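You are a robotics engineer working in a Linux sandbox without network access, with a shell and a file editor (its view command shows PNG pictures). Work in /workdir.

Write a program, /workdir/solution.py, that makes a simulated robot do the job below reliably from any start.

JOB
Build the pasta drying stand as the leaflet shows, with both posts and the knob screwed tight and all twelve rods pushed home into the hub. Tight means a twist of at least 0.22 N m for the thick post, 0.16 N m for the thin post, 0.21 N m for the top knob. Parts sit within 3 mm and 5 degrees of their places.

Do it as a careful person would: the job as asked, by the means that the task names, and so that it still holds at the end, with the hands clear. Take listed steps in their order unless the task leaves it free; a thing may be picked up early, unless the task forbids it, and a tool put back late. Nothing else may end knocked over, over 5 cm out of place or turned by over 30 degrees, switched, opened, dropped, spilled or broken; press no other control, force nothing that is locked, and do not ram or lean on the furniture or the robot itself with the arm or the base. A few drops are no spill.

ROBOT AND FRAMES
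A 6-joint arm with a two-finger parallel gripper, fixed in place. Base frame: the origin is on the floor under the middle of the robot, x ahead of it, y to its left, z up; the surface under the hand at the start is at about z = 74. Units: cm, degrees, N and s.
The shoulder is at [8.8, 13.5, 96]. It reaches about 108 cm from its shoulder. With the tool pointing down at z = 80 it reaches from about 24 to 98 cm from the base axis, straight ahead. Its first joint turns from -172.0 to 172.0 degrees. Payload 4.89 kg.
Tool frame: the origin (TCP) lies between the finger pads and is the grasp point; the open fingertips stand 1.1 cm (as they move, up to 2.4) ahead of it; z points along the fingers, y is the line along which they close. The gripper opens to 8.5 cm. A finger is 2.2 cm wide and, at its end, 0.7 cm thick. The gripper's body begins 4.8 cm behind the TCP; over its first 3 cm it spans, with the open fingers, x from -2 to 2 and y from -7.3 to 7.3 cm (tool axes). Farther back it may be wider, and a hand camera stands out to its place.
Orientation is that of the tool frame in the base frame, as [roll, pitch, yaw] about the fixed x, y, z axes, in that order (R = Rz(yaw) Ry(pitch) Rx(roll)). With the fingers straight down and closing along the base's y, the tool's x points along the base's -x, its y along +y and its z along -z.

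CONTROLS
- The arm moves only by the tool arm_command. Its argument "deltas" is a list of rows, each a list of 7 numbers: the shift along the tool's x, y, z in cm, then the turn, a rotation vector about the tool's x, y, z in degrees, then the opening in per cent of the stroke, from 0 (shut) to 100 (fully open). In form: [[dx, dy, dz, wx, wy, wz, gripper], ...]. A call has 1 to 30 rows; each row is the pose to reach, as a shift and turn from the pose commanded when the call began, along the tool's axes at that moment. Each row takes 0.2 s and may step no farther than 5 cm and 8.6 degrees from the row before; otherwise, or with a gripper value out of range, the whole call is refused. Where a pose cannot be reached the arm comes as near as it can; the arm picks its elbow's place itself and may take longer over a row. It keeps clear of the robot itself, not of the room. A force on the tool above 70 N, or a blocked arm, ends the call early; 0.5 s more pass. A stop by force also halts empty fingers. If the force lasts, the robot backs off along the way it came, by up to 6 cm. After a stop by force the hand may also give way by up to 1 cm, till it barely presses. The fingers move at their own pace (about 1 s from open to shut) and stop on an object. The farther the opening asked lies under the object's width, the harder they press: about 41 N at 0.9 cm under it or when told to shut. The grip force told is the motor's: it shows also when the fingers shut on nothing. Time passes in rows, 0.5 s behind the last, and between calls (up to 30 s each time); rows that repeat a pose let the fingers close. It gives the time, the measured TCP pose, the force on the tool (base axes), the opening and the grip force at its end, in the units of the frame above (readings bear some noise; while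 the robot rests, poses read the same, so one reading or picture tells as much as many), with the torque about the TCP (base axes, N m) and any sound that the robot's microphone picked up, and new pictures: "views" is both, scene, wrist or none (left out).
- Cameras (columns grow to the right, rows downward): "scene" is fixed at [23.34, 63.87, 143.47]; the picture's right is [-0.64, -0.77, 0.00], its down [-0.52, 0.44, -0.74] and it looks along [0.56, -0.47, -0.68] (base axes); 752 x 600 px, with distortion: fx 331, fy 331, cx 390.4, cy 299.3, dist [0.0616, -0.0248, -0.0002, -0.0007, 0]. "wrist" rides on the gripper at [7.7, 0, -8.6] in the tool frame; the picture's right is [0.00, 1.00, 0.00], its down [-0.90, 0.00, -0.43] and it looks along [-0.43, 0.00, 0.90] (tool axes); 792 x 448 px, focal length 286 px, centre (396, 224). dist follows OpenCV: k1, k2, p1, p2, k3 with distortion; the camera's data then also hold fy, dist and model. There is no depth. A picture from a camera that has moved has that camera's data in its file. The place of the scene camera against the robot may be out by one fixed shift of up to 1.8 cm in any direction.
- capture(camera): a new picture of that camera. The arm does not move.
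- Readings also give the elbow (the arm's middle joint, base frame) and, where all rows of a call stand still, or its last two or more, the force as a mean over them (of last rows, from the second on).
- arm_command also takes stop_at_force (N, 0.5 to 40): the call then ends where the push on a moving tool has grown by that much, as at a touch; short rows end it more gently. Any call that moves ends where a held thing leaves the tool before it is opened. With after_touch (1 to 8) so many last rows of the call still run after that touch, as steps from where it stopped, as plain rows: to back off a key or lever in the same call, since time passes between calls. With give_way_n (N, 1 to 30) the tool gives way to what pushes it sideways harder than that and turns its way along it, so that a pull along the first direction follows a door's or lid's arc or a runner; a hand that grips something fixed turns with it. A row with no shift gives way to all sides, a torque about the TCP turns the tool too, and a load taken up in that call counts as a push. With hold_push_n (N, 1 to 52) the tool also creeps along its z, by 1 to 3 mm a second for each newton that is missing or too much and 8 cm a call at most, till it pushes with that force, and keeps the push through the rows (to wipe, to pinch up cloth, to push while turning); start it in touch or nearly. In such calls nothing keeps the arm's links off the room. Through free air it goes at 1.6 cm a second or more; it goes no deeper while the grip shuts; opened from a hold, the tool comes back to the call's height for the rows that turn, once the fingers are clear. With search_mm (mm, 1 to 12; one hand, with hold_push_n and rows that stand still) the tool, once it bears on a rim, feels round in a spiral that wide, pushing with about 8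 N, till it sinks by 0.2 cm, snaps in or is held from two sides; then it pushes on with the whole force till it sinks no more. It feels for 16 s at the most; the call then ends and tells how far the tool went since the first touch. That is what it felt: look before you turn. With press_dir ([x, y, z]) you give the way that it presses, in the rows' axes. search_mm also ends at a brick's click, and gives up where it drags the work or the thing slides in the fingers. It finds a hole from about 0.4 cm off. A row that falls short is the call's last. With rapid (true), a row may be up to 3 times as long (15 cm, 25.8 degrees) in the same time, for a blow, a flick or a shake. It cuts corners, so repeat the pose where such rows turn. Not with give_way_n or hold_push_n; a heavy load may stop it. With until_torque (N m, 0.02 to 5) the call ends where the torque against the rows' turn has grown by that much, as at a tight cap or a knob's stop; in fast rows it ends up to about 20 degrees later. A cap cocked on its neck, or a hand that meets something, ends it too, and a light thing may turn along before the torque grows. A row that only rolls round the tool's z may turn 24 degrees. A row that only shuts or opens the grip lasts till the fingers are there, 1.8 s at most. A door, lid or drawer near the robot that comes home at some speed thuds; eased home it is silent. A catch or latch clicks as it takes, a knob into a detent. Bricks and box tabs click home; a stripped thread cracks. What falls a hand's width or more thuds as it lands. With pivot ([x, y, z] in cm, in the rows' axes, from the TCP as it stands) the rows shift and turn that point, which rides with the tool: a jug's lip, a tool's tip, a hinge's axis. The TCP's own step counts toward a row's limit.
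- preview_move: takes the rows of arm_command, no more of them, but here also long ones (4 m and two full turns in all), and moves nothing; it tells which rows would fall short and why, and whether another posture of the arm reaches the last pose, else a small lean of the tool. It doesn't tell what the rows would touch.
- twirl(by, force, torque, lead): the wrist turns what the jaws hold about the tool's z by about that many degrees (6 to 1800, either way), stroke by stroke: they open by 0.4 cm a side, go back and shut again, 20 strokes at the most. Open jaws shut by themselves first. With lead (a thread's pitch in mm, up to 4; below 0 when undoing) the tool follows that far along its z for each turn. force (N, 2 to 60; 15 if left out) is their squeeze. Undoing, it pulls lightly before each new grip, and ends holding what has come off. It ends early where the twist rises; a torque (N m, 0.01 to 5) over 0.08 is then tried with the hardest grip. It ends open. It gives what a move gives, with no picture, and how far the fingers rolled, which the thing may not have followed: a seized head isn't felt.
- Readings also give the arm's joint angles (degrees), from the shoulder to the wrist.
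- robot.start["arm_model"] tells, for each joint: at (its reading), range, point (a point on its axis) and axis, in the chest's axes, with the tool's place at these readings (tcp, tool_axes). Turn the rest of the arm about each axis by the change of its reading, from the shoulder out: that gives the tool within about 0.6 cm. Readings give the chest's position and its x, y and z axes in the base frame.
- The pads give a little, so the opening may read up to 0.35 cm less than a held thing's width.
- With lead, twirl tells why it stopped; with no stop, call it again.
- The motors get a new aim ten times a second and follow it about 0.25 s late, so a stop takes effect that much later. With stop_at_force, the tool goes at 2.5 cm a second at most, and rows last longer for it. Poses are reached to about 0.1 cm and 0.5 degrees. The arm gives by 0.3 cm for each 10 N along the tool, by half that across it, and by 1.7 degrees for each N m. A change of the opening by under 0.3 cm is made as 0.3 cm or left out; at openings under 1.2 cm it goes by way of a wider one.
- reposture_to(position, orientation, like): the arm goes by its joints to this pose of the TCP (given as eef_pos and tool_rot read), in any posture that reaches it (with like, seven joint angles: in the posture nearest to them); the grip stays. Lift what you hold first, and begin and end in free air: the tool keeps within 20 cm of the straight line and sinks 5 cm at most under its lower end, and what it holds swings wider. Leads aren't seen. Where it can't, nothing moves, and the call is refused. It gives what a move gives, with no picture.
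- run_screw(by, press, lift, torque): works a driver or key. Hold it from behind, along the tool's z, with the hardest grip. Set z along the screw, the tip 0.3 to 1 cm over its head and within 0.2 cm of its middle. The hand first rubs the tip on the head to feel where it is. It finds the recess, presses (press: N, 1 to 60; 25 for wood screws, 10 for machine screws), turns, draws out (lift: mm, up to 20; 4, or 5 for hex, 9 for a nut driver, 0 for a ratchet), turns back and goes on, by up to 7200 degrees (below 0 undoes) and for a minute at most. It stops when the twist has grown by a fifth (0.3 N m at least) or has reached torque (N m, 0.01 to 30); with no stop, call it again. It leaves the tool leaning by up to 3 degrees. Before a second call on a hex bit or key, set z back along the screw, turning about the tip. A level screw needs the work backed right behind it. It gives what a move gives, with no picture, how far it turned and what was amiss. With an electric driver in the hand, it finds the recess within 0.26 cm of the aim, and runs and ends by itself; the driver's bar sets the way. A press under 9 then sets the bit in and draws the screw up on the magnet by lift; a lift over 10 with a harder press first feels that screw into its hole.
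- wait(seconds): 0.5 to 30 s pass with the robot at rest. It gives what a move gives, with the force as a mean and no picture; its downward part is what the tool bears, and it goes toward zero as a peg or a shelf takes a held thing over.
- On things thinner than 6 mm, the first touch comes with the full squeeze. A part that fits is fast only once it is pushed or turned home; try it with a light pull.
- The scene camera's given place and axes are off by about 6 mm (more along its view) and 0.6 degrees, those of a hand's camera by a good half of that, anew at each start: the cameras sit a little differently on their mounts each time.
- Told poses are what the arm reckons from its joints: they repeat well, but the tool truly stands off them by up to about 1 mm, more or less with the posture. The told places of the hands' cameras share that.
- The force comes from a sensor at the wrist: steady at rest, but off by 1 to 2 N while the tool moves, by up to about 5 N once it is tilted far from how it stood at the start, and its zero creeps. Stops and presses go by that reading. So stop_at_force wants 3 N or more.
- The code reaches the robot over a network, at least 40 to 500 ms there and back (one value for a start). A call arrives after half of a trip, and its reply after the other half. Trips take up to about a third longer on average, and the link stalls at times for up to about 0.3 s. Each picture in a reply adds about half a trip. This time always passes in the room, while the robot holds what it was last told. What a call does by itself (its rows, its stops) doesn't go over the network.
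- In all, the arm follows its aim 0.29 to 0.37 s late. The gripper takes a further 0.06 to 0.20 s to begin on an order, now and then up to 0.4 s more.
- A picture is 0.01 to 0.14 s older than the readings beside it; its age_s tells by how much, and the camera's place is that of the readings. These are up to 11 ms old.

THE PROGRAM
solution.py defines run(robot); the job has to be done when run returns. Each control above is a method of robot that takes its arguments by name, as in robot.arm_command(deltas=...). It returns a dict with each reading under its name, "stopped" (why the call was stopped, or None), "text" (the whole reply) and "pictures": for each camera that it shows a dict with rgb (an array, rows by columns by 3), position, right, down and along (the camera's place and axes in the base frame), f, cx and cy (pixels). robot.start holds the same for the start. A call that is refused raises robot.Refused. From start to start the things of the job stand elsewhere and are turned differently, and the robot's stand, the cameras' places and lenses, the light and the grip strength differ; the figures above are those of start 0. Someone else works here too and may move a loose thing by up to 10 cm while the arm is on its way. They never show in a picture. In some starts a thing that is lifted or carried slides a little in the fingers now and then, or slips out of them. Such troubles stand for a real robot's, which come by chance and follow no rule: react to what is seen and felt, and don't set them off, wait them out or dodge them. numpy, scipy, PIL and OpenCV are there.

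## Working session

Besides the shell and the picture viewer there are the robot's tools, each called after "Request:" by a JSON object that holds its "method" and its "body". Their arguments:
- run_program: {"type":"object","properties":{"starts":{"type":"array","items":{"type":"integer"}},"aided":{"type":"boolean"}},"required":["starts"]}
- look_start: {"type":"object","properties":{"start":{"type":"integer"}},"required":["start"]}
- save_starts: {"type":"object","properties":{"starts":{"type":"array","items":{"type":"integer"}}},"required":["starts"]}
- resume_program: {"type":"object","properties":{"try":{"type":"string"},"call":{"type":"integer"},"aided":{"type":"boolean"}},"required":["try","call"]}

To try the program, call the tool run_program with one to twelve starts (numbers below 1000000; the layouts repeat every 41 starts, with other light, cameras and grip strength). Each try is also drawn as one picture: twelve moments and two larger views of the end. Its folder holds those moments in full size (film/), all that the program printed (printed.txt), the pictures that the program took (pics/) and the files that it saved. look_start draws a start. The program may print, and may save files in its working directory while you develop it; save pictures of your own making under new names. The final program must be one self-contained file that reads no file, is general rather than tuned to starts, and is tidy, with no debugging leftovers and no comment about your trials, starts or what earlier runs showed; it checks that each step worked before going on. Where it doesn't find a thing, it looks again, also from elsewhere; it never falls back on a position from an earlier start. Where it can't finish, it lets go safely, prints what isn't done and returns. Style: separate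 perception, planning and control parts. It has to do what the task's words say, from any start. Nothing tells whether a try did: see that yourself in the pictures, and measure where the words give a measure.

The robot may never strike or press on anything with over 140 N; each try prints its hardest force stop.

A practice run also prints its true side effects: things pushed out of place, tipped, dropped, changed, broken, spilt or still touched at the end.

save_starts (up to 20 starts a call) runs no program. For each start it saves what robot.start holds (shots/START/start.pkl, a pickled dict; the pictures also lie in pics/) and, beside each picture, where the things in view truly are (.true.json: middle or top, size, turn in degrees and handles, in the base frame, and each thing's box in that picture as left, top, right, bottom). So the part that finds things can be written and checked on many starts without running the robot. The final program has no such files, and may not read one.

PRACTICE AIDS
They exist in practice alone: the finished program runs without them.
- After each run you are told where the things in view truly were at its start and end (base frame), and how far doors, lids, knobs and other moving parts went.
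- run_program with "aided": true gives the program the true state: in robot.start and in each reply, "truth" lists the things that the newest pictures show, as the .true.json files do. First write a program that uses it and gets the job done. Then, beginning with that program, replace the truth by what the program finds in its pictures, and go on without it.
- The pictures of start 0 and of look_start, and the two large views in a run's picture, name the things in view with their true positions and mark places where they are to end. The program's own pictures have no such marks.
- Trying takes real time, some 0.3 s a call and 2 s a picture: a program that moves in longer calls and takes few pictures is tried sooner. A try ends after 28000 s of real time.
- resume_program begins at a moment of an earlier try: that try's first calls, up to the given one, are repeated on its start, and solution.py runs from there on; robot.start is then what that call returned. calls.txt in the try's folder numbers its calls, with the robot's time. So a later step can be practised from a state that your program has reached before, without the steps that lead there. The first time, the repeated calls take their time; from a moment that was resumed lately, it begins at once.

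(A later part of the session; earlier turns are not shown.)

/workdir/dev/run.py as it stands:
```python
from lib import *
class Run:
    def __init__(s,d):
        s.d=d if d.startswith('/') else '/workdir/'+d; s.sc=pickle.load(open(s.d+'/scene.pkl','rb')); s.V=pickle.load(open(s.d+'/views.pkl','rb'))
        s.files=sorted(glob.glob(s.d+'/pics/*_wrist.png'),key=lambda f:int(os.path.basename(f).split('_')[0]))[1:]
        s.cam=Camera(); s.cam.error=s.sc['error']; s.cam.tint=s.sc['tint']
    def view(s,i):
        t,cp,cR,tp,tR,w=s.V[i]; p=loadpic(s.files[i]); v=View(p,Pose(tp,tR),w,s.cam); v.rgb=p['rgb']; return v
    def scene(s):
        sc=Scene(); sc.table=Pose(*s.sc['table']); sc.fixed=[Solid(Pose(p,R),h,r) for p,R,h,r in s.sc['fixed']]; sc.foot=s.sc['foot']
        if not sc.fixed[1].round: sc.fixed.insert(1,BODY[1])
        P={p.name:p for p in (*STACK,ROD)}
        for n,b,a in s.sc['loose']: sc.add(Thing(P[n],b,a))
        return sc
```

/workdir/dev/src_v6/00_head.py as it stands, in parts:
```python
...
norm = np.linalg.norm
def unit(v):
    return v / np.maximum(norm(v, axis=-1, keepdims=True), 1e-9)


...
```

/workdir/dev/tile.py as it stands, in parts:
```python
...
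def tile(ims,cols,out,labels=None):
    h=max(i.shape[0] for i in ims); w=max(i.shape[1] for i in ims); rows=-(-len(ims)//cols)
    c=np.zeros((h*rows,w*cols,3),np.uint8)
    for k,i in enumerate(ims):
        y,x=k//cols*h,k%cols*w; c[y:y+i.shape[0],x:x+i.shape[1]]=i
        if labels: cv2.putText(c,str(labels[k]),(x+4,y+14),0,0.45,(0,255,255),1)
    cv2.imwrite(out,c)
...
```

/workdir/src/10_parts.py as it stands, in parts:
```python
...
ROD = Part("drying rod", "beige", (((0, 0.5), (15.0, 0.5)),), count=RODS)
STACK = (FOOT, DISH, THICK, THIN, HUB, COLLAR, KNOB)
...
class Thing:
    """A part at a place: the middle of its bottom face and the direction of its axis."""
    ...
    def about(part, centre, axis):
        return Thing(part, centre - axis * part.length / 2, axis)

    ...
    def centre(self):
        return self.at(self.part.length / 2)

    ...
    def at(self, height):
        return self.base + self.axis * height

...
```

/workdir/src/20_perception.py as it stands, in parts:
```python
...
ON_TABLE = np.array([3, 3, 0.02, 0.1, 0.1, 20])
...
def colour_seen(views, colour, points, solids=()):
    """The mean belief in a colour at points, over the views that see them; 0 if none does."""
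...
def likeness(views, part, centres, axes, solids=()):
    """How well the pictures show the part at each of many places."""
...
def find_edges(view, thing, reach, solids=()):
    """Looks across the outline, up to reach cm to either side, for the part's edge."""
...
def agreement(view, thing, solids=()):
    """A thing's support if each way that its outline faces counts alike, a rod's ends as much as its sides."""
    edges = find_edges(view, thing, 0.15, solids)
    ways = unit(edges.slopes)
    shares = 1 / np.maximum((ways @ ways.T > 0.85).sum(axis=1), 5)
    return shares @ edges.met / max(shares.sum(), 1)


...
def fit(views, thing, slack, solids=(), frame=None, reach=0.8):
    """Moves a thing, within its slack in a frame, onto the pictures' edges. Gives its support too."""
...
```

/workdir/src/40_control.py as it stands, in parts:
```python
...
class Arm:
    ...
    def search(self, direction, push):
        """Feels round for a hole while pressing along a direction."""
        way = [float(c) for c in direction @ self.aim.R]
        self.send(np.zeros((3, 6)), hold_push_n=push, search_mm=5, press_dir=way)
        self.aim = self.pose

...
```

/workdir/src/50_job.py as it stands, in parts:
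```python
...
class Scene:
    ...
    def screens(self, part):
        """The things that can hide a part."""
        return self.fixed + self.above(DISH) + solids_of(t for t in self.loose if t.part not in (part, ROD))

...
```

View /workdir/runs/041_start23/film.png

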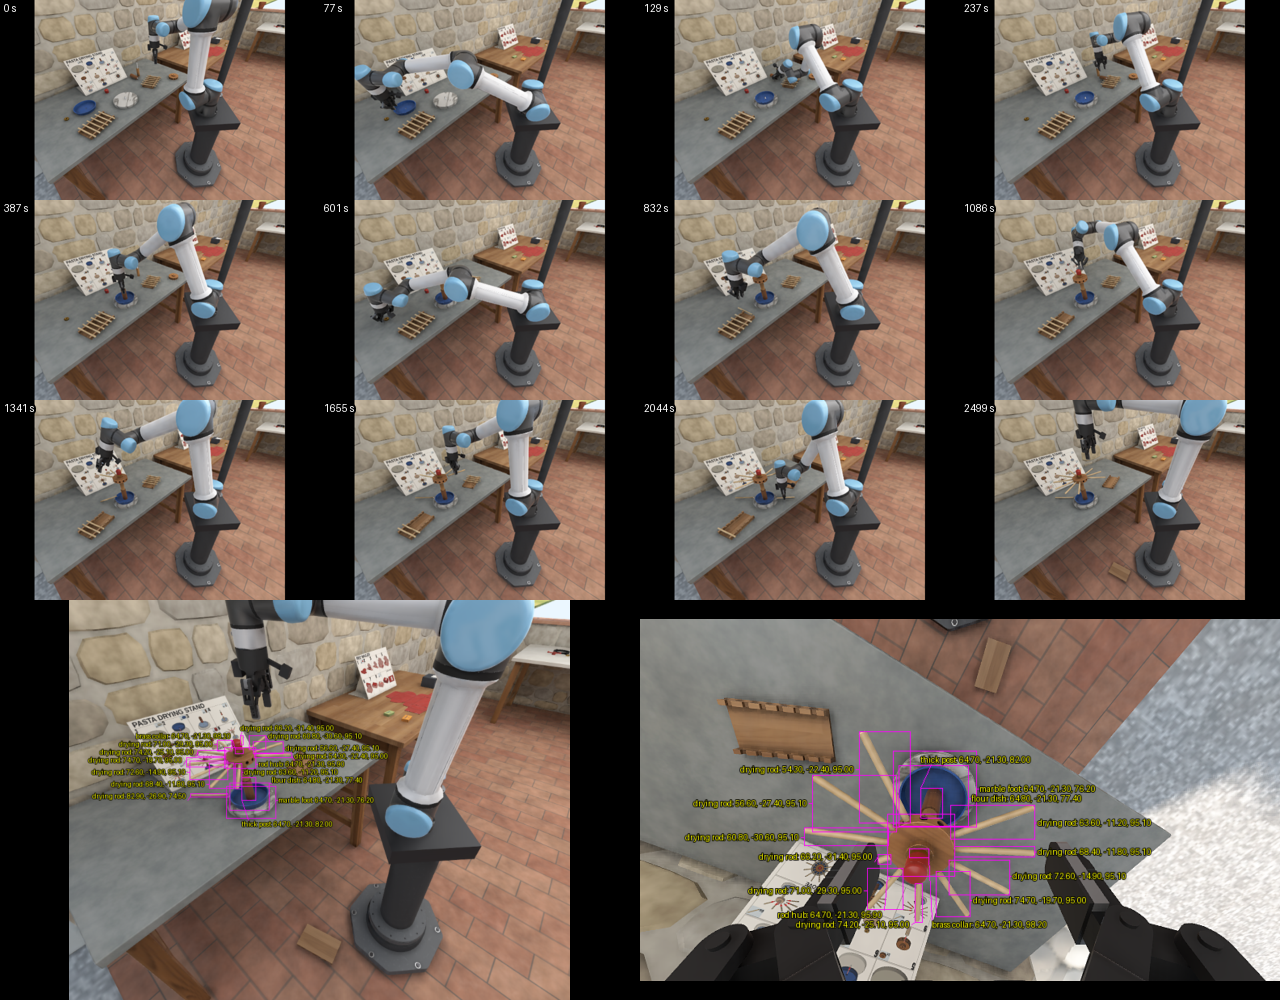

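```bash
cd /workdir/dev; cat > t9.py <<'E'
from run import *
import re
def founds(d):
    L=open('/workdir/'+d+'/log.txt').read(); out=[]
    for m in re.finditer(r'>> seek drying rod.*\n((?: .*\n)+)(## found drying rod (\S+) (\S+)|!!)',L):
        out.append(([int(x) for x in re.findall(r' look (\d+)',m[1])],m[3] and np.array(eval(m[3])),m[4] and unit(np.array(eval(m[4]))),len(re.findall(r'push az.*True',L[:m.start()])),L[:m.start()]))
    return out
def state(r,pre):
    sc=r.scene(); sc.built=list(STACK); sc.tight=set(STACK); sc.loose=[]; m=re.search(r'phase (\S+) (\S+)',pre); sc.phase=float(m[1]); sc.foot=np.array(eval(m[2]))
    sc.filled={int(round((float(a)-sc.phase)/30))%12 for a in re.findall(r'push az (\S+) .*True',pre)}
    return sc
if __name__=='__main__':
  for s in sys.argv[1:]:
    d='runs/041_start'+s; r=Run(d); last=None
    for ids,c,a,n,pre in founds(d):
        if c is None or (last is not None and norm(c-last)<0.4): continue
        last=c; sc=state(r,pre); vs=[r.view(i) for i in ids]; sol=sc.screens(ROD)
        t,sup=fit(vs,Thing.about(ROD,sc.foot+c,a),ON_TABLE,sol,reach=.3)
        ag=sorted([agreement(v,t,sol) for v in vs if len(find_edges(v,t,.1,sol).points)>20])[::-1]
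        lk=likeness(vs,ROD,t.centre[None],t.axis[None],sol)[0]; col=colour_seen(vs,'beige',np.array([t.at(h) for h in np.arange(1,14.1,1)]),sol).mean()
        if sup<.85 or lk<.6 or col<.7 or len(ids)>3: print(s,ids[0],len(ids),c,'sup %.2f lk %.2f col %.2f'%(sup,lk,col),np.array(ag[:4]),flush=True)
E
(python3 t9.py 7 10 14 18 > /tmp/d1.txt 2>&1 &); python3 t9.py 23 29 31 34 > /tmp/d2.txt 2>&1; cat /tmp/d1.txt /tmp/d2.txt
```

```text
10 160 3 [13.28  5.43  5.32] sup 0.70 lk 0.24 col 0.69 [0.8  0.18]
14 104 7 [-29.95 -28.49   0.49] sup 0.95 lk 0.98 col 0.99 [0.98 0.87 0.79]
14 118 3 [ 8.92  5.75 22.3 ] sup 0.56 lk 0.67 col 0.60 [0.67 0.46 0.13]
14 199 4 [33.53 18.29  0.5 ] sup 0.78 lk 0.86 col 0.96 [0.89 0.71 0.71]
18 71 7 [-28.87 -15.34   0.51] sup 0.81 lk 0.71 col 0.95 [0.93 0.78 0.75 0.56]
23 102 3 [-19.16 -21.44   3.1 ] sup 0.57 lk 0.73 col 0.97 [0.96 0.46 0.07]
23 111 7 [18.09 11.85  0.71] sup 0.81 lk 0.90 col 0.95 [0.89 0.83 0.67 0.65]
23 216 8 [ 9.05 23.41  2.1 ] sup 0.68 lk 0.37 col 0.53 [0.86 0.78 0.6  0.52]
23 229 3 [ 3.67  9.79 21.1 ] sup 0.85 lk 0.31 col 0.70 [0.97 0.88 0.53]
29 142 11 [31.01 32.21  2.28] sup 0.75 lk 0.43 col 0.67 [0.77 0.76 0.76 0.67]
29 215 7 [  7.34 -21.78   1.24] sup 0.96 lk 0.93 col 0.98 [1.   1.   0.81]
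29 253 11 [  1.58 -15.78   1.41] sup 0.60 lk 0.37 col 0.52 [0.7  0.55 0.42]
29 265 12 [ 3.23  9.61 22.3 ] sup 0.70 lk 0.81 col 0.85 [0.8  0.59 0.21]
34 174 3 [ 2.75  9.15 22.3 ] sup 0.62 lk 0.46 col 0.69 [0.66 0.5  0.22]
34 181 3 [-1.86 11.07 22.29] sup 0.56 lk 0.44 col 0.61 [0.47 0.47 0.12]
34 187 11 [14.97 32.31  2.1 ] sup 0.60 lk 0.36 col 0.41 [0.77 0.7  0.52 0.5 ]
34 209 12 [-2.52  9.87 22.3 ] sup 0.70 lk 0.83 col 0.85 [0.91 0.84 0.29]
```

```bash
cd /workdir; show(){ f=runs/041_start$1/log.txt; n=$(grep -n -F "$2" $f | sed -n "${3:-1}p" | cut -d: -f1); sed -n "$n,$((n+${4:-18}))p" $f | grep -v 'fit fit_loose' | cut -c1-190; echo; }; show 14 '## found drying rod [8.92' 1 17; show 29 '## found drying rod [10.96,-21.12' 1 17; show 23 '## found drying rod [13.53,11.25' 1 17;  show 18 '## found drying rod [-2.22' 1 17
```

```text
## found drying rod [8.92,5.75,22.3] [0.85,0.53,-0.] cpu 2
>> take drying rod 
 c403 t1282 go/travel 24 [78.98,-18.07,106.63] e [0.01,0.02,-0.06] er [0.,-0.1,0.1] q7 -56 F [-0.1,1.1,-0.6] Tz -0.02 w 2.2 0.0  
 look 121
  loose resight drying rod [76.88,-19.69,96.29] d [-1.07,-0.97,-0.] ang 0.6 sup 0.98 agr 0.99
 c404 t1284 go/travel 2 [77.9,-19.08,106.71] e [-0.01,-0.01,0.02] er [-0.,-0.1,-0.] q7 -56 F [1.1,0.6,-0.9] Tz -0.01 w 2.2 0.0  
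 look 122
  loose resight drying rod [76.81,-19.76,96.29] d [-0.07,-0.07,-0.] ang 0.1 sup 0.97 agr 0.98
 c405 t1286 take/travel 2 [77.81,-19.11,104.66] e [-0.03,0.03,-0.03] er [-0.1,-0.1,-0.1] q7 -57 F [0.2,0.8,0.3] Tz 0.0 w 2.2 0.0  
 c406 t1291 take/feel 16 [77.86,-19.13,97.67] e [0.02,0.01,-0.02] er [-0.1,-0.1,-0.1] q7 -57 F [-0.4,0.6,0.3] Tz 0.0 w 2.2 0.0  
 look 123

## found drying rod [10.96,-21.12,1.15] [-0.49,0.87,0.01] cpu 2
>> take drying rod 
 c541 t1767 go/travel 10 [61.16,-53.08,85.55] e [-0.01,-0.01,0.01] er [0.1,0.2,0.] q7 7 F [0.1,0.,1.6] Tz -0.02 w 2.24 0.0  
 look 189
  loose resight drying rod [60.06,-50.99,75.14] d [0.02,0.07,-0.] ang 0.1 sup 0.95 agr 0.78
 c542 t1769 take/travel 2 [61.27,-52.97,83.59] e [0.08,0.02,0.05] er [0.1,0.2,0.2] q7 7 F [0.2,-0.2,1.1] Tz -0.01 w 2.24 0.0  
 c543 t1772 take/feel 17 [61.19,-52.98,78.62] e [0.,0.,0.] er [0.,0.,0.] q7 7 F [-0.7,-0.5,1.8] Tz -0.02 w 2.24 0.1 stopped in row 13: the force on the tool changed 
 look 190
  loose take drying rod [60.06,-51.03,75.14] d [-0.,-0.03,-0.] ang 0.1 sup 0.94 agr 0.87
 c544 t1774 take/travel 3 [61.19,-52.94,85.56] e [-0.,0.05,0.02] er [0.4,-0.1,-0.3] q7 6 F [0.4,0.,1.1] Tz -0.02 w 2.24 0.1  
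>> seek drying rod 
 c545 t1776 go/travel 5 [57.42,-48.51,101.42] e [0.07,0.01,-0.08] er [0.4,-0.,-0.3] q7 -11 F [0.7,-0.1,0.5] Tz -0.02 w 2.24 0.0  

## found drying rod [13.53,11.25,0.51] [-0.82,0.57,0.] cpu 5
>> take drying rod 
 c270 t861 go/travel 9 [72.54,-6.37,85.16] e [-0.06,0.01,0.03] er [-0.1,0.2,0.] q7 19 F [-0.2,0.8,0.5] Tz -0.03 w 2.2 0.1  
 look 73
  loose resight drying rod [78.26,-10.31,74.51] d [0.09,-0.06,-0.] ang 0.1 sup 0.96 agr 0.80
 c271 t863 take/travel 2 [73.35,-6.92,83.29] e [0.05,-0.06,0.01] er [0.2,-0.2,-0.1] q7 19 F [0.,0.8,0.5] Tz -0.04 w 2.2 0.0  
 c272 t867 take/feel 17 [75.31,-8.26,77.2] e [0.,0.,0.] er [0.,0.,0.] q7 18 F [0.2,1.1,1.4] Tz -0.04 w 2.2 0.0 stopped in row 17: the force on the tool changed 
 look 74
  loose take drying rod [78.3,-10.35,74.51] d [0.03,-0.04,0.] ang 0.0 sup 0.98 agr 0.88
 c273 t870 take/travel 3 [72.71,-6.43,85.14] e [0.02,0.,0.01] er [-0.2,-0.,0.1] q7 19 F [0.4,0.8,0.1] Tz -0.06 w 2.2 0.1  
>> seek drying rod 
 c274 t872 go/travel 6 [74.49,-9.79,101.54] e [-0.02,-0.06,0.04] er [-0.4,-0.,0.1] q7 -11 F [0.3,0.8,-0.3] Tz -0.02 w 2.2 0.0  

## found drying rod [-2.22,1.54,4.26] [0.91,0.38,-0.17] cpu 3
>> take drying rod 
 c495 t1396 go/travel 30 [58.61,-41.93,107.33] e [-0.01,-0.06,-0.03] er [0.1,-0.1,-0.] q7 -70 F [-0.4,-1.,0.] Tz -0.02 w 2.24 0.1  
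 c496 t1398 go/travel 8 [58.45,-42.01,88.45] e [0.02,0.,0.02] er [0.2,0.1,0.1] q7 -78 F [-0.5,-0.6,0.7] Tz -0.02 w 2.24 0.0  
 look 160
  loose resight drying rod [63.66,-37.3,78.26] d [0.07,-0.02,0.] ang 0.4 sup 0.95 agr 0.97
 c497 t1399 take/travel 2 [59.08,-41.45,86.62] e [0.02,-0.08,-0.01] er [0.2,0.1,-0.] q7 -78 F [-0.7,-0.7,0.4] Tz -0.02 w 2.24 0.2  
 c498 t1401 take/feel 17 [59.57,-40.8,85.04] e [0.,0.,0.] er [0.,0.,0.] q7 -77 F [-1.8,-1.3,0.9] Tz -0.04 w 2.24 0.0 stopped in row 6: the force on the tool changed  
 look 161
  loose take drying rod [63.66,-37.3,78.26] d [-0.01,0.01,0.] ang 0.1 sup 0.97 agr 0.93
 c499 t1402 take/travel 2 [58.52,-42.06,88.43] e [-0.02,0.01,0.] er [-0.1,0.1,0.1] q7 -78 F [-0.3,-0.5,0.1] Tz -0.05 w 2.24 0.1  
>> seek drying rod 
```

```bash
cd /workdir; show(){ f=runs/041_start$1/log.txt; n=$(grep -n -F "$2" $f | sed -n "${3:-1}p" | cut -d: -f1); sed -n "$n,$((n+${4:-18}))p" $f | cut -c1-190; echo; }; show 14 ' look 123' 1 5; show 34 '## found drying rod [2.75' 1 8;  show 34 '## found drying rod [-2.52' 1 16 | grep -v 'fit fit'; cd dev; cat > v1.py <<'E'
from run import *
ims=[]
for d,ids in (('runs/041_start14',(121,123)),('runs/041_start29',(189,190)),('runs/041_start10',(160,161))):
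    r=Run(d)
    for i in ids:
        ims.append(cv2.resize(r.view(i).rgb[...,::-1],None,fx=.8,fy=.8,interpolation=cv2.INTER_AREA))
tile(ims,2,'/tmp/a.png')
E
python3 v1.py
```

```text
 look 123
  fit fit_loose drying rod [75.96,-20.31,96.29] d [-0.85,-0.55,-0.] ang 0.4 sup 0.83
  fit fit_loose drying rod [75.94,-20.33,96.29] d [0.16,0.05,-0.] ang 0.0 sup 0.57
  fit fit_loose drying rod [78.13,-18.95,96.29] d [0.29,0.19,-0.] ang 0.6 sup 0.55
  loose take drying rod [75.96,-20.31,96.29] d [-0.85,-0.55,-0.] ang 0.4 sup 0.83 agr 0.86
 c407 t1293 take/travel 3 [77.86,-19.11,106.69] e [0.02,0.03,0.] er [-0.,-0.1,-0.1] q7 -57 F [0.9,1.,-0.2] Tz -0.03 w 2.2 0.1  

## found drying rod [2.75,9.15,22.3] [0.31,0.95,-0.] cpu 5
>> take drying rod 
 c563 t1516 go/travel 25 [74.97,-9.2,106.68] e [0.01,-0.02,-0.01] er [-0.,-0.1,-0.2] q7 89 F [0.,0.4,-1.5] Tz 0.0 w 2.18 0.1  
 look 177
  fit fit_loose drying rod [75.99,-7.92,96.29] d [0.67,0.12,-0.] ang 1.1 sup 0.92
  fit fit_loose drying rod [76.55,-6.33,96.29] d [0.85,0.57,-0.] ang 1.0 sup 0.82
  fit fit_loose drying rod [75.32,-9.86,96.29] d [0.37,-0.68,-0.] ang 0.9 sup 0.92
  loose resight drying rod [75.99,-7.92,96.29] d [0.67,0.12,-0.] ang 1.1 sup 0.92 agr 0.76
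 c564 t1522 go/travel 25 [76.32,-6.77,106.68] e [-0.07,0.02,-0.01] er [0.,-0.2,0.1] q7 -87 F [-0.4,0.3,-1.1] Tz 0.02 w 2.18 0.0  

## found drying rod [-2.52,9.87,22.3] [-0.17,0.99,-0.] cpu 13
!! take the drying rod is not between the fingers
## GAVE UP a step failed again and again
 c693 t1874 draw_back/travel 4 [83.4,-15.13,98.5] e [0.03,0.08,-0.02] er [0.2,0.1,-0.1] q7 153 F [0.5,0.2,-0.9] Tz 0.01 w 8.53 0.1  
>> take drying rod 
 c694 t1880 go/travel 25 [44.16,-48.32,86.52] e [0.,0.01,0.03] er [0.1,-0.3,-0.1] q7 -11 F [1.,0.9,-0.7] Tz 0.02 w 2.24 0.1  
 look 221
  loose resight drying rod [43.6,-47.41,76.09] d [0.16,-0.04,-0.] ang 0.0 sup 0.96 agr 0.83
 c695 t1882 take/travel 2 [44.34,-48.47,84.56] e [0.02,-0.1,0.07] er [-0.1,0.2,-0.] q7 -11 F [0.6,0.7,-0.8] Tz 0.03 w 2.24 0.0  
 c696 t1886 take/feel 17 [44.3,-48.38,77.49] e [-0.02,-0.01,0.] er [-0.1,0.2,-0.] q7 -11 F [0.4,0.6,-1.] Tz 0.02 w 2.24 0.0  
 look 222
```

View /tmp/a.png

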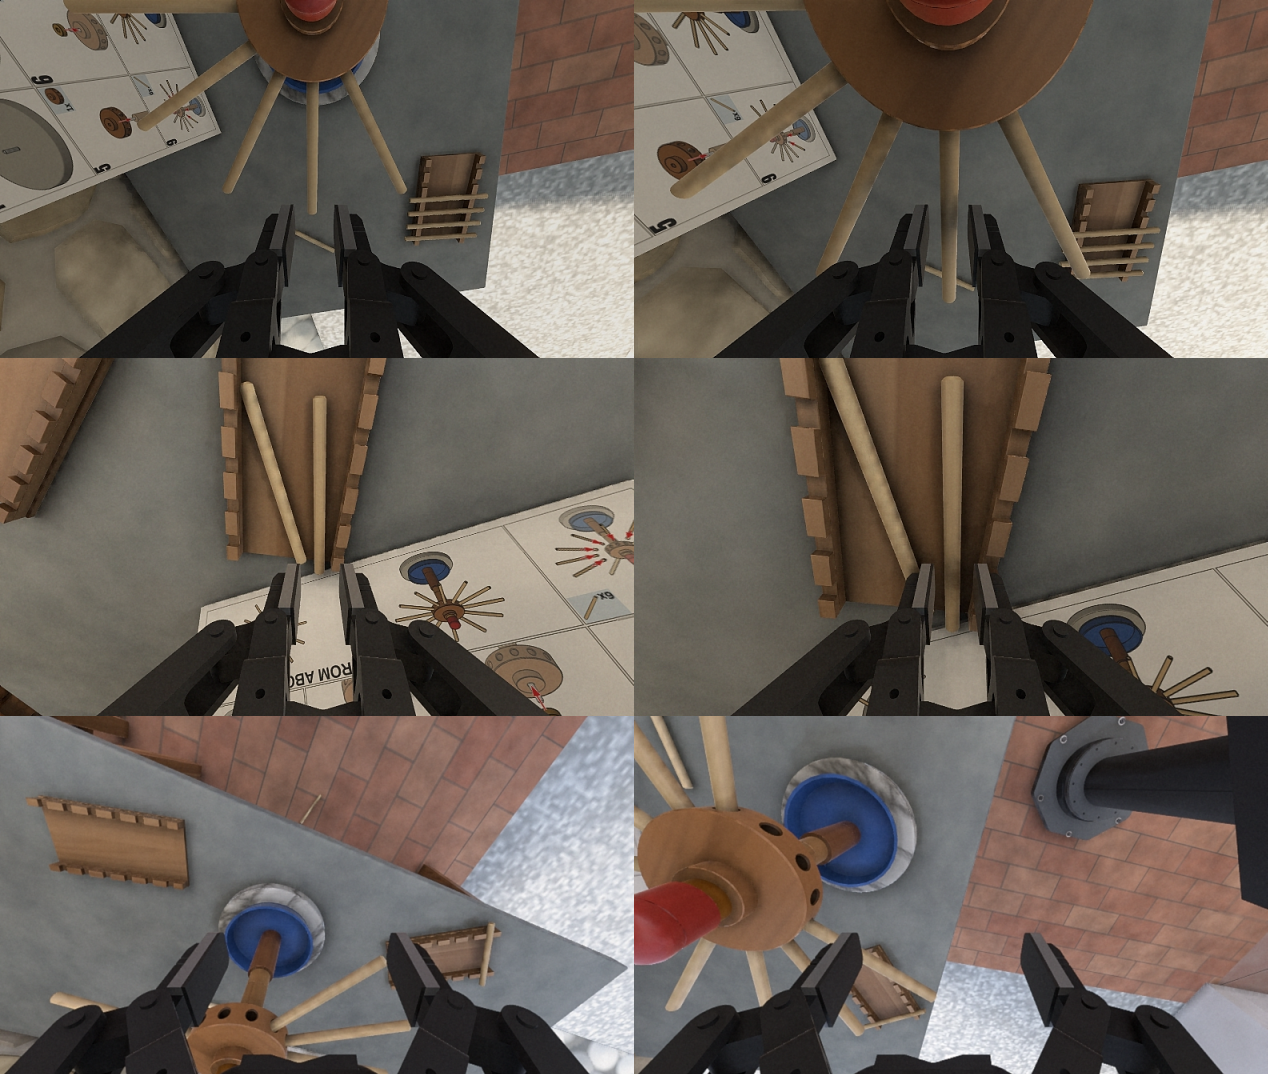

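```bash
cd /workdir && cat build.sh && wc -l src/* && cat src/00_head.py src/10_parts.py
```

```text
#!/bin/bash
cd /workdir; cat src/[0-9]*.py > solution.py
if [ "$1" != final ]; then cat dev/hook.py >> solution.py; echo "_STOP='$1'" >> solution.py; fi
python3 -m py_compile solution.py
  149 src/00_head.py
  159 src/10_parts.py
  496 src/20_perception.py
  406 src/30_planning.py
  139 src/40_control.py
  736 src/50_job.py
 2085 total
"""Builds the pasta drying stand with one arm and its wrist camera.

Sections: geometry, parts, perception, planning, control, job.
Units are cm, degrees, N and N m; places are in the robot's base frame.
"""
from copy import copy
from dataclasses import dataclass, replace
from functools import partial
from itertools import product

import cv2
import numpy as np
from scipy.ndimage import gaussian_filter1d, map_coordinates
from scipy.spatial import KDTree
from scipy.spatial.transform import Rotation

# =============================================================================
# Geometry
# =============================================================================

X, Y, Z = np.eye(3)
norm = np.linalg.norm


def unit(v):
    return v / np.maximum(norm(v, axis=-1, keepdims=True), 1e-9)


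def dot(a, b):
    return np.sum(a * b, axis=-1)


def flat(v):
    """The horizontal part of a vector."""
    return v * [1, 1, 0]


def heading(degrees):
    """Horizontal unit vectors at the given azimuths."""
    a = np.radians(degrees)
    return np.stack([np.cos(a), np.sin(a), np.zeros_like(a)], axis=-1)


def azimuth(v):
    return np.degrees(np.arctan2(v[..., 1], v[..., 0]))


def wrap(degrees):
    return (degrees + 180) % 360 - 180


def angle(a, b):
    return np.degrees(np.arccos(np.clip(dot(unit(a), unit(b)), -1, 1)))


def turn(vector):
    """Rotation matrix of a rotation vector in degrees."""
    return Rotation.from_rotvec(np.asarray(vector, float), degrees=True).as_matrix()


def turn_vector(matrix):
    return Rotation.from_matrix(matrix).as_rotvec(degrees=True)


def swing(a, b):
    """The smallest rotation that takes direction a to direction b."""
    return turn(unit(np.cross(a, b)) * angle(a, b))


def across(axis):
    """Two unit vectors at right angles to an axis and to each other."""
    u = unit(np.cross(axis, np.where(abs(axis[..., 2:]) < 0.9, Z, X)))
    return u, np.cross(axis, u)


@dataclass(frozen=True, eq=False)
class Pose:
    p: np.ndarray
    R: np.ndarray

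    def __matmul__(self, other):
        return Pose(self.world(other.p), self.R @ other.R)

    def world(self, points):
        return points @ self.R.T + self.p

    def local(self, points):
        return (points - self.p) @ self.R

    def inverse(self):
        return Pose(-self.p @ self.R, self.R.T)

    def shifted(self, by):
        return Pose(self.p + by, self.R)


def small_motion(x):
    """The pose of a shift and a rotation vector."""
    return Pose(x[:3], turn(x[3:]))


def pointing_down(yaw, lean=0.0):
    """Tool orientation whose -x heads along yaw, the fingers leaning that way by lean."""
    return turn(Z * yaw) @ turn(-Y * lean) @ np.diag([-1.0, 1.0, -1.0])


@dataclass(frozen=True, eq=False)
class Solid:
    """A box, or a cylinder about its own z, given by its middle and half sizes."""
    pose: Pose
    half: np.ndarray
    round: bool = False
    bore: float = 0.0     # the inner radius of a ring

    def coordinates(self, points):
        """The x, y and z of points in the solid's frame, along the first axis."""
        return np.tensordot(self.pose.R, points - self.pose.p, (0, -1))

    def distance(self, points):
        x, y, z = abs(self.coordinates(points))
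        spans = (np.sqrt(x * x + y * y), z) if self.round else (x, y, z)
        q = np.array([span - half for span, half in zip(spans, self.half[-len(spans):])])
        if self.bore:
            q[0] = np.maximum(q[0], self.bore - spans[0])
        return np.sqrt(np.sum(np.maximum(q, 0) ** 2, axis=0)) + np.minimum(q.max(axis=0), 0)

    def hides(self, eye, points):
        """Whether the line of sight from the eye to each of a list of points passes through the solid."""
        start, half = self.coordinates(eye)[:, None], self.half[:, None] - 0.04
        way = self.coordinates(points) - start + 1e-9
        middle, span = -start / way, abs(half / way)
        enter, leave = (middle - span).max(axis=0), (middle + span).min(axis=0)
        if self.round:
            a, b = way[0] ** 2 + way[1] ** 2, way[0] * start[0] + way[1] * start[1]
            root = np.sqrt(np.maximum(b * b - a * (start[0] ** 2 + start[1] ** 2 - half[0] ** 2), 0))
            enter, leave = np.maximum(enter, (-b - root) / a), np.minimum(leave, (root - b) / a)
        return np.maximum(enter, 0) < np.minimum(leave, 1)


def box(frame, x, y, z):
    """A box spanning the given ranges in a frame."""
    spans = np.array([x, y, z], float)
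    return Solid(Pose(frame.world(spans.mean(axis=1)), frame.R), abs(np.diff(spans)[:, 0]) / 2)


def upright(place, yaw=0.0):
    return Pose(np.asarray(place, float), turn(Z * yaw))


# =============================================================================
# Parts
# =============================================================================

TABLE = 74.0
TABLE_SIZE = (72.0, 130.0)
STUD_RADIUS = 0.4
PITCH = 0.125
RODS = 12


@dataclass(frozen=True, eq=False)
class Part:
    """A turned part. Heights count from its bottom face along its axis."""
    name: str
    colour: str
    lumps: tuple          # convex profiles of (height, radius), the main body first
    seat: float = 0.0     # where the next part rests on it
    stud: float = 0.0     # where its stud ends
    hole: tuple = ()      # (height, radius) of a bore seen from above
    twist: float = 0.0    # the torque at which it counts as tight
    thread: float = 0.0   # how far it sinks as it is screwed down
    count: int = 1

    @property
    def length(self):
        return self.lumps[0][-1][0]

    @property
    def radius(self):
        return max(r for _, r in self.lumps[0])


FOOT = Part("marble foot", "white", (((0, 9.5), (2.0, 9.5), (2.2, 9.3)),), seat=2.2, stud=4.4)
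DISH = Part("flour dish", "blue", (((0, 6.95), (2.4, 7.47)),), seat=0.4, hole=(0.4, 0.46))
THICK = Part("thick post", "walnut", (((0, 1.8), (9.0, 1.8)),), seat=9.0, stud=10.8, twist=0.22, thread=0.5)
THIN = Part("thin post", "wood", (((0, 1.4), (8.5, 1.4)),), seat=8.5, stud=14.7, twist=0.16, thread=0.5)
HUB = Part("rod hub", "wood", (((0, 4.93), (2.4, 4.93)), ((2.4, 2.0), (3.6, 2.0))),
           seat=3.6, hole=(3.6, 0.45))
COLLAR = Part("brass collar", "brass", (((0, 1.4), (1.0, 1.4)),), seat=1.0)
KNOB = Part("top knob", "red", (((0, 1.57), (2.4, 1.63), (2.75, 1.53), (3.05, 1.22), (3.3, 0.7), (3.4, 0.1)),),
            twist=0.21, thread=0.75)
ROD = Part("drying rod", "beige", (((0, 0.5), (15.0, 0.5)),), count=RODS)
STACK = (FOOT, DISH, THICK, THIN, HUB, COLLAR, KNOB)

DISH_SLOPE = 12.5        # of its wall, from upright
DISH_INSIDE = 6.6        # its inner radius
ROD_FACET = 22.5         # a rod that is rolled by other than whole facets settles askew in its hole
REST_HEIGHT = 2.1        # a rod's axis over the table while it lies in its rest
REST_DEPTH = 1.5         # and over the rest's bottom
HOLE_HEIGHT = 1.2        # the hub's side holes over its bottom face
HOLE_BOTTOM = 2.6        # their inner ends from the hub's axis
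HOLE_RADIUS = 0.57
HOLE_DEPTH = HUB.radius - HOLE_BOTTOM
STROKE = 8.5             # the gripper's full opening
PADS = Pose(Z * 1.3, np.eye(3))     # where the pads bear on a part, in the tool frame
LEAFLET_WIDTH, LEAFLET_SLANT, LEAFLET_LEAN, LEAFLET_DEPTH = 42.0, 30.6, 30.0, 19.3


def level(part):
    """The height of a part's bottom face in the finished stand."""
    return TABLE + sum(p.seat for p in STACK[:STACK.index(part)])


def stud_end(part):
    """The height of the stud's end over which a part goes."""
    return max(level(below) + below.stud for below in STACK[:STACK.index(part)])


@dataclass(frozen=True, eq=False)
class Thing:
    """A part at a place: the middle of its bottom face and the direction of its axis."""
    part: Part
    base: np.ndarray
    axis: np.ndarray

    @staticmethod
    def about(part, centre, axis):
        return Thing(part, centre - axis * part.length / 2, axis)

    @property
    def centre(self):
        return self.at(self.part.length / 2)

    @property
    def frame(self):
        return Pose(self.base, np.column_stack([*across(self.axis), self.axis]))

    @property
    def lying(self):
        return abs(self.axis[2]) < 0.6

    @property
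    def overturned(self):
        return self.part is HUB and self.axis[2] < 0

    def at(self, height):
        return self.base + self.axis * height

    def moved(self, pose):
        return Thing(self.part, pose.world(self.base), pose.R @ self.axis)

    def slid(self, by):
        return replace(self, base=self.at(by))

    def reversed(self):
        return Thing.about(self.part, self.centre, -self.axis)

    def apart(self, other):
        """The greater of the distances between the two things' ends."""
        return max(norm(self.at(h) - other.at(h)) for h in (0, self.part.length))

    def shell(self):
        """Points spread over the surface."""
        circle = heading(np.arange(0, 360, 15 if self.part.radius > 3 else 60))
        return np.vstack([s.pose.world(circle * s.half[0] + Z * h) for s in self.solids()
                          for h in np.linspace(-s.half[2], s.half[2], int(s.half[2]) + 2)])

    def solids(self):
        spans = [(lump[0][0], lump[-1][0], max(r for _, r in lump)) for lump in self.part.lumps]
        if self.part.stud:
            spans.append((self.part.length, self.part.stud, STUD_RADIUS))
        R = self.frame.R
        return [Solid(Pose(self.at((low + high) / 2), R), np.array([r, r, (high - low) / 2]), True)
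                for low, high, r in spans]


def solids_of(things):
    return [solid for thing in things for solid in thing.solids()]


def obstacles_of(things):
    """The solids of things, with the dish's inside left free."""
    return [replace(solid, bore=DISH_INSIDE * (thing.part is DISH)) for thing in things for solid in thing.solids()]


def fingertip(opening):
    """How far the fingertips stand ahead of the TCP."""
    return 2.4 - 1.3 * (opening / STROKE) ** 2.5


def finger_boxes(opening):
    """Spans (x, y, z) in the tool frame of the pads, the fingers' backs and their links."""
    y, tip = opening / 2, fingertip(opening)
    side = [((-1.12, 1.12), (y, y + 0.75), (tip - 3.9, tip)),
            ((-1.12, 1.12), (y + 0.6, y + 1.5), (tip - 5.0, tip - 1.9)),
            ((-1.6, 1.6), (y + 0.1, min(y + 4.7, 7.3)), (tip - 8.5, tip - 4.6))]
    return side + [(x, (-far, -near), z) for x, (near, far), z in side]


def leaflet_solids(frame):
    """The sheet and its back leg; the frame lies on the sheet's lower edge, x pointing back."""
    width = (-LEAFLET_WIDTH / 2, LEAFLET_WIDTH / 2)
    sheet = frame @ Pose(np.zeros(3), turn(Y * LEAFLET_LEAN))
    ridge = frame.local(sheet.world(Z * LEAFLET_SLANT))
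    return [box(sheet, (0, 3), width, (0, LEAFLET_SLANT - 0.5)),
            box(frame, (ridge[0] - 0.5, LEAFLET_DEPTH), width, (0, ridge[2]))]
```

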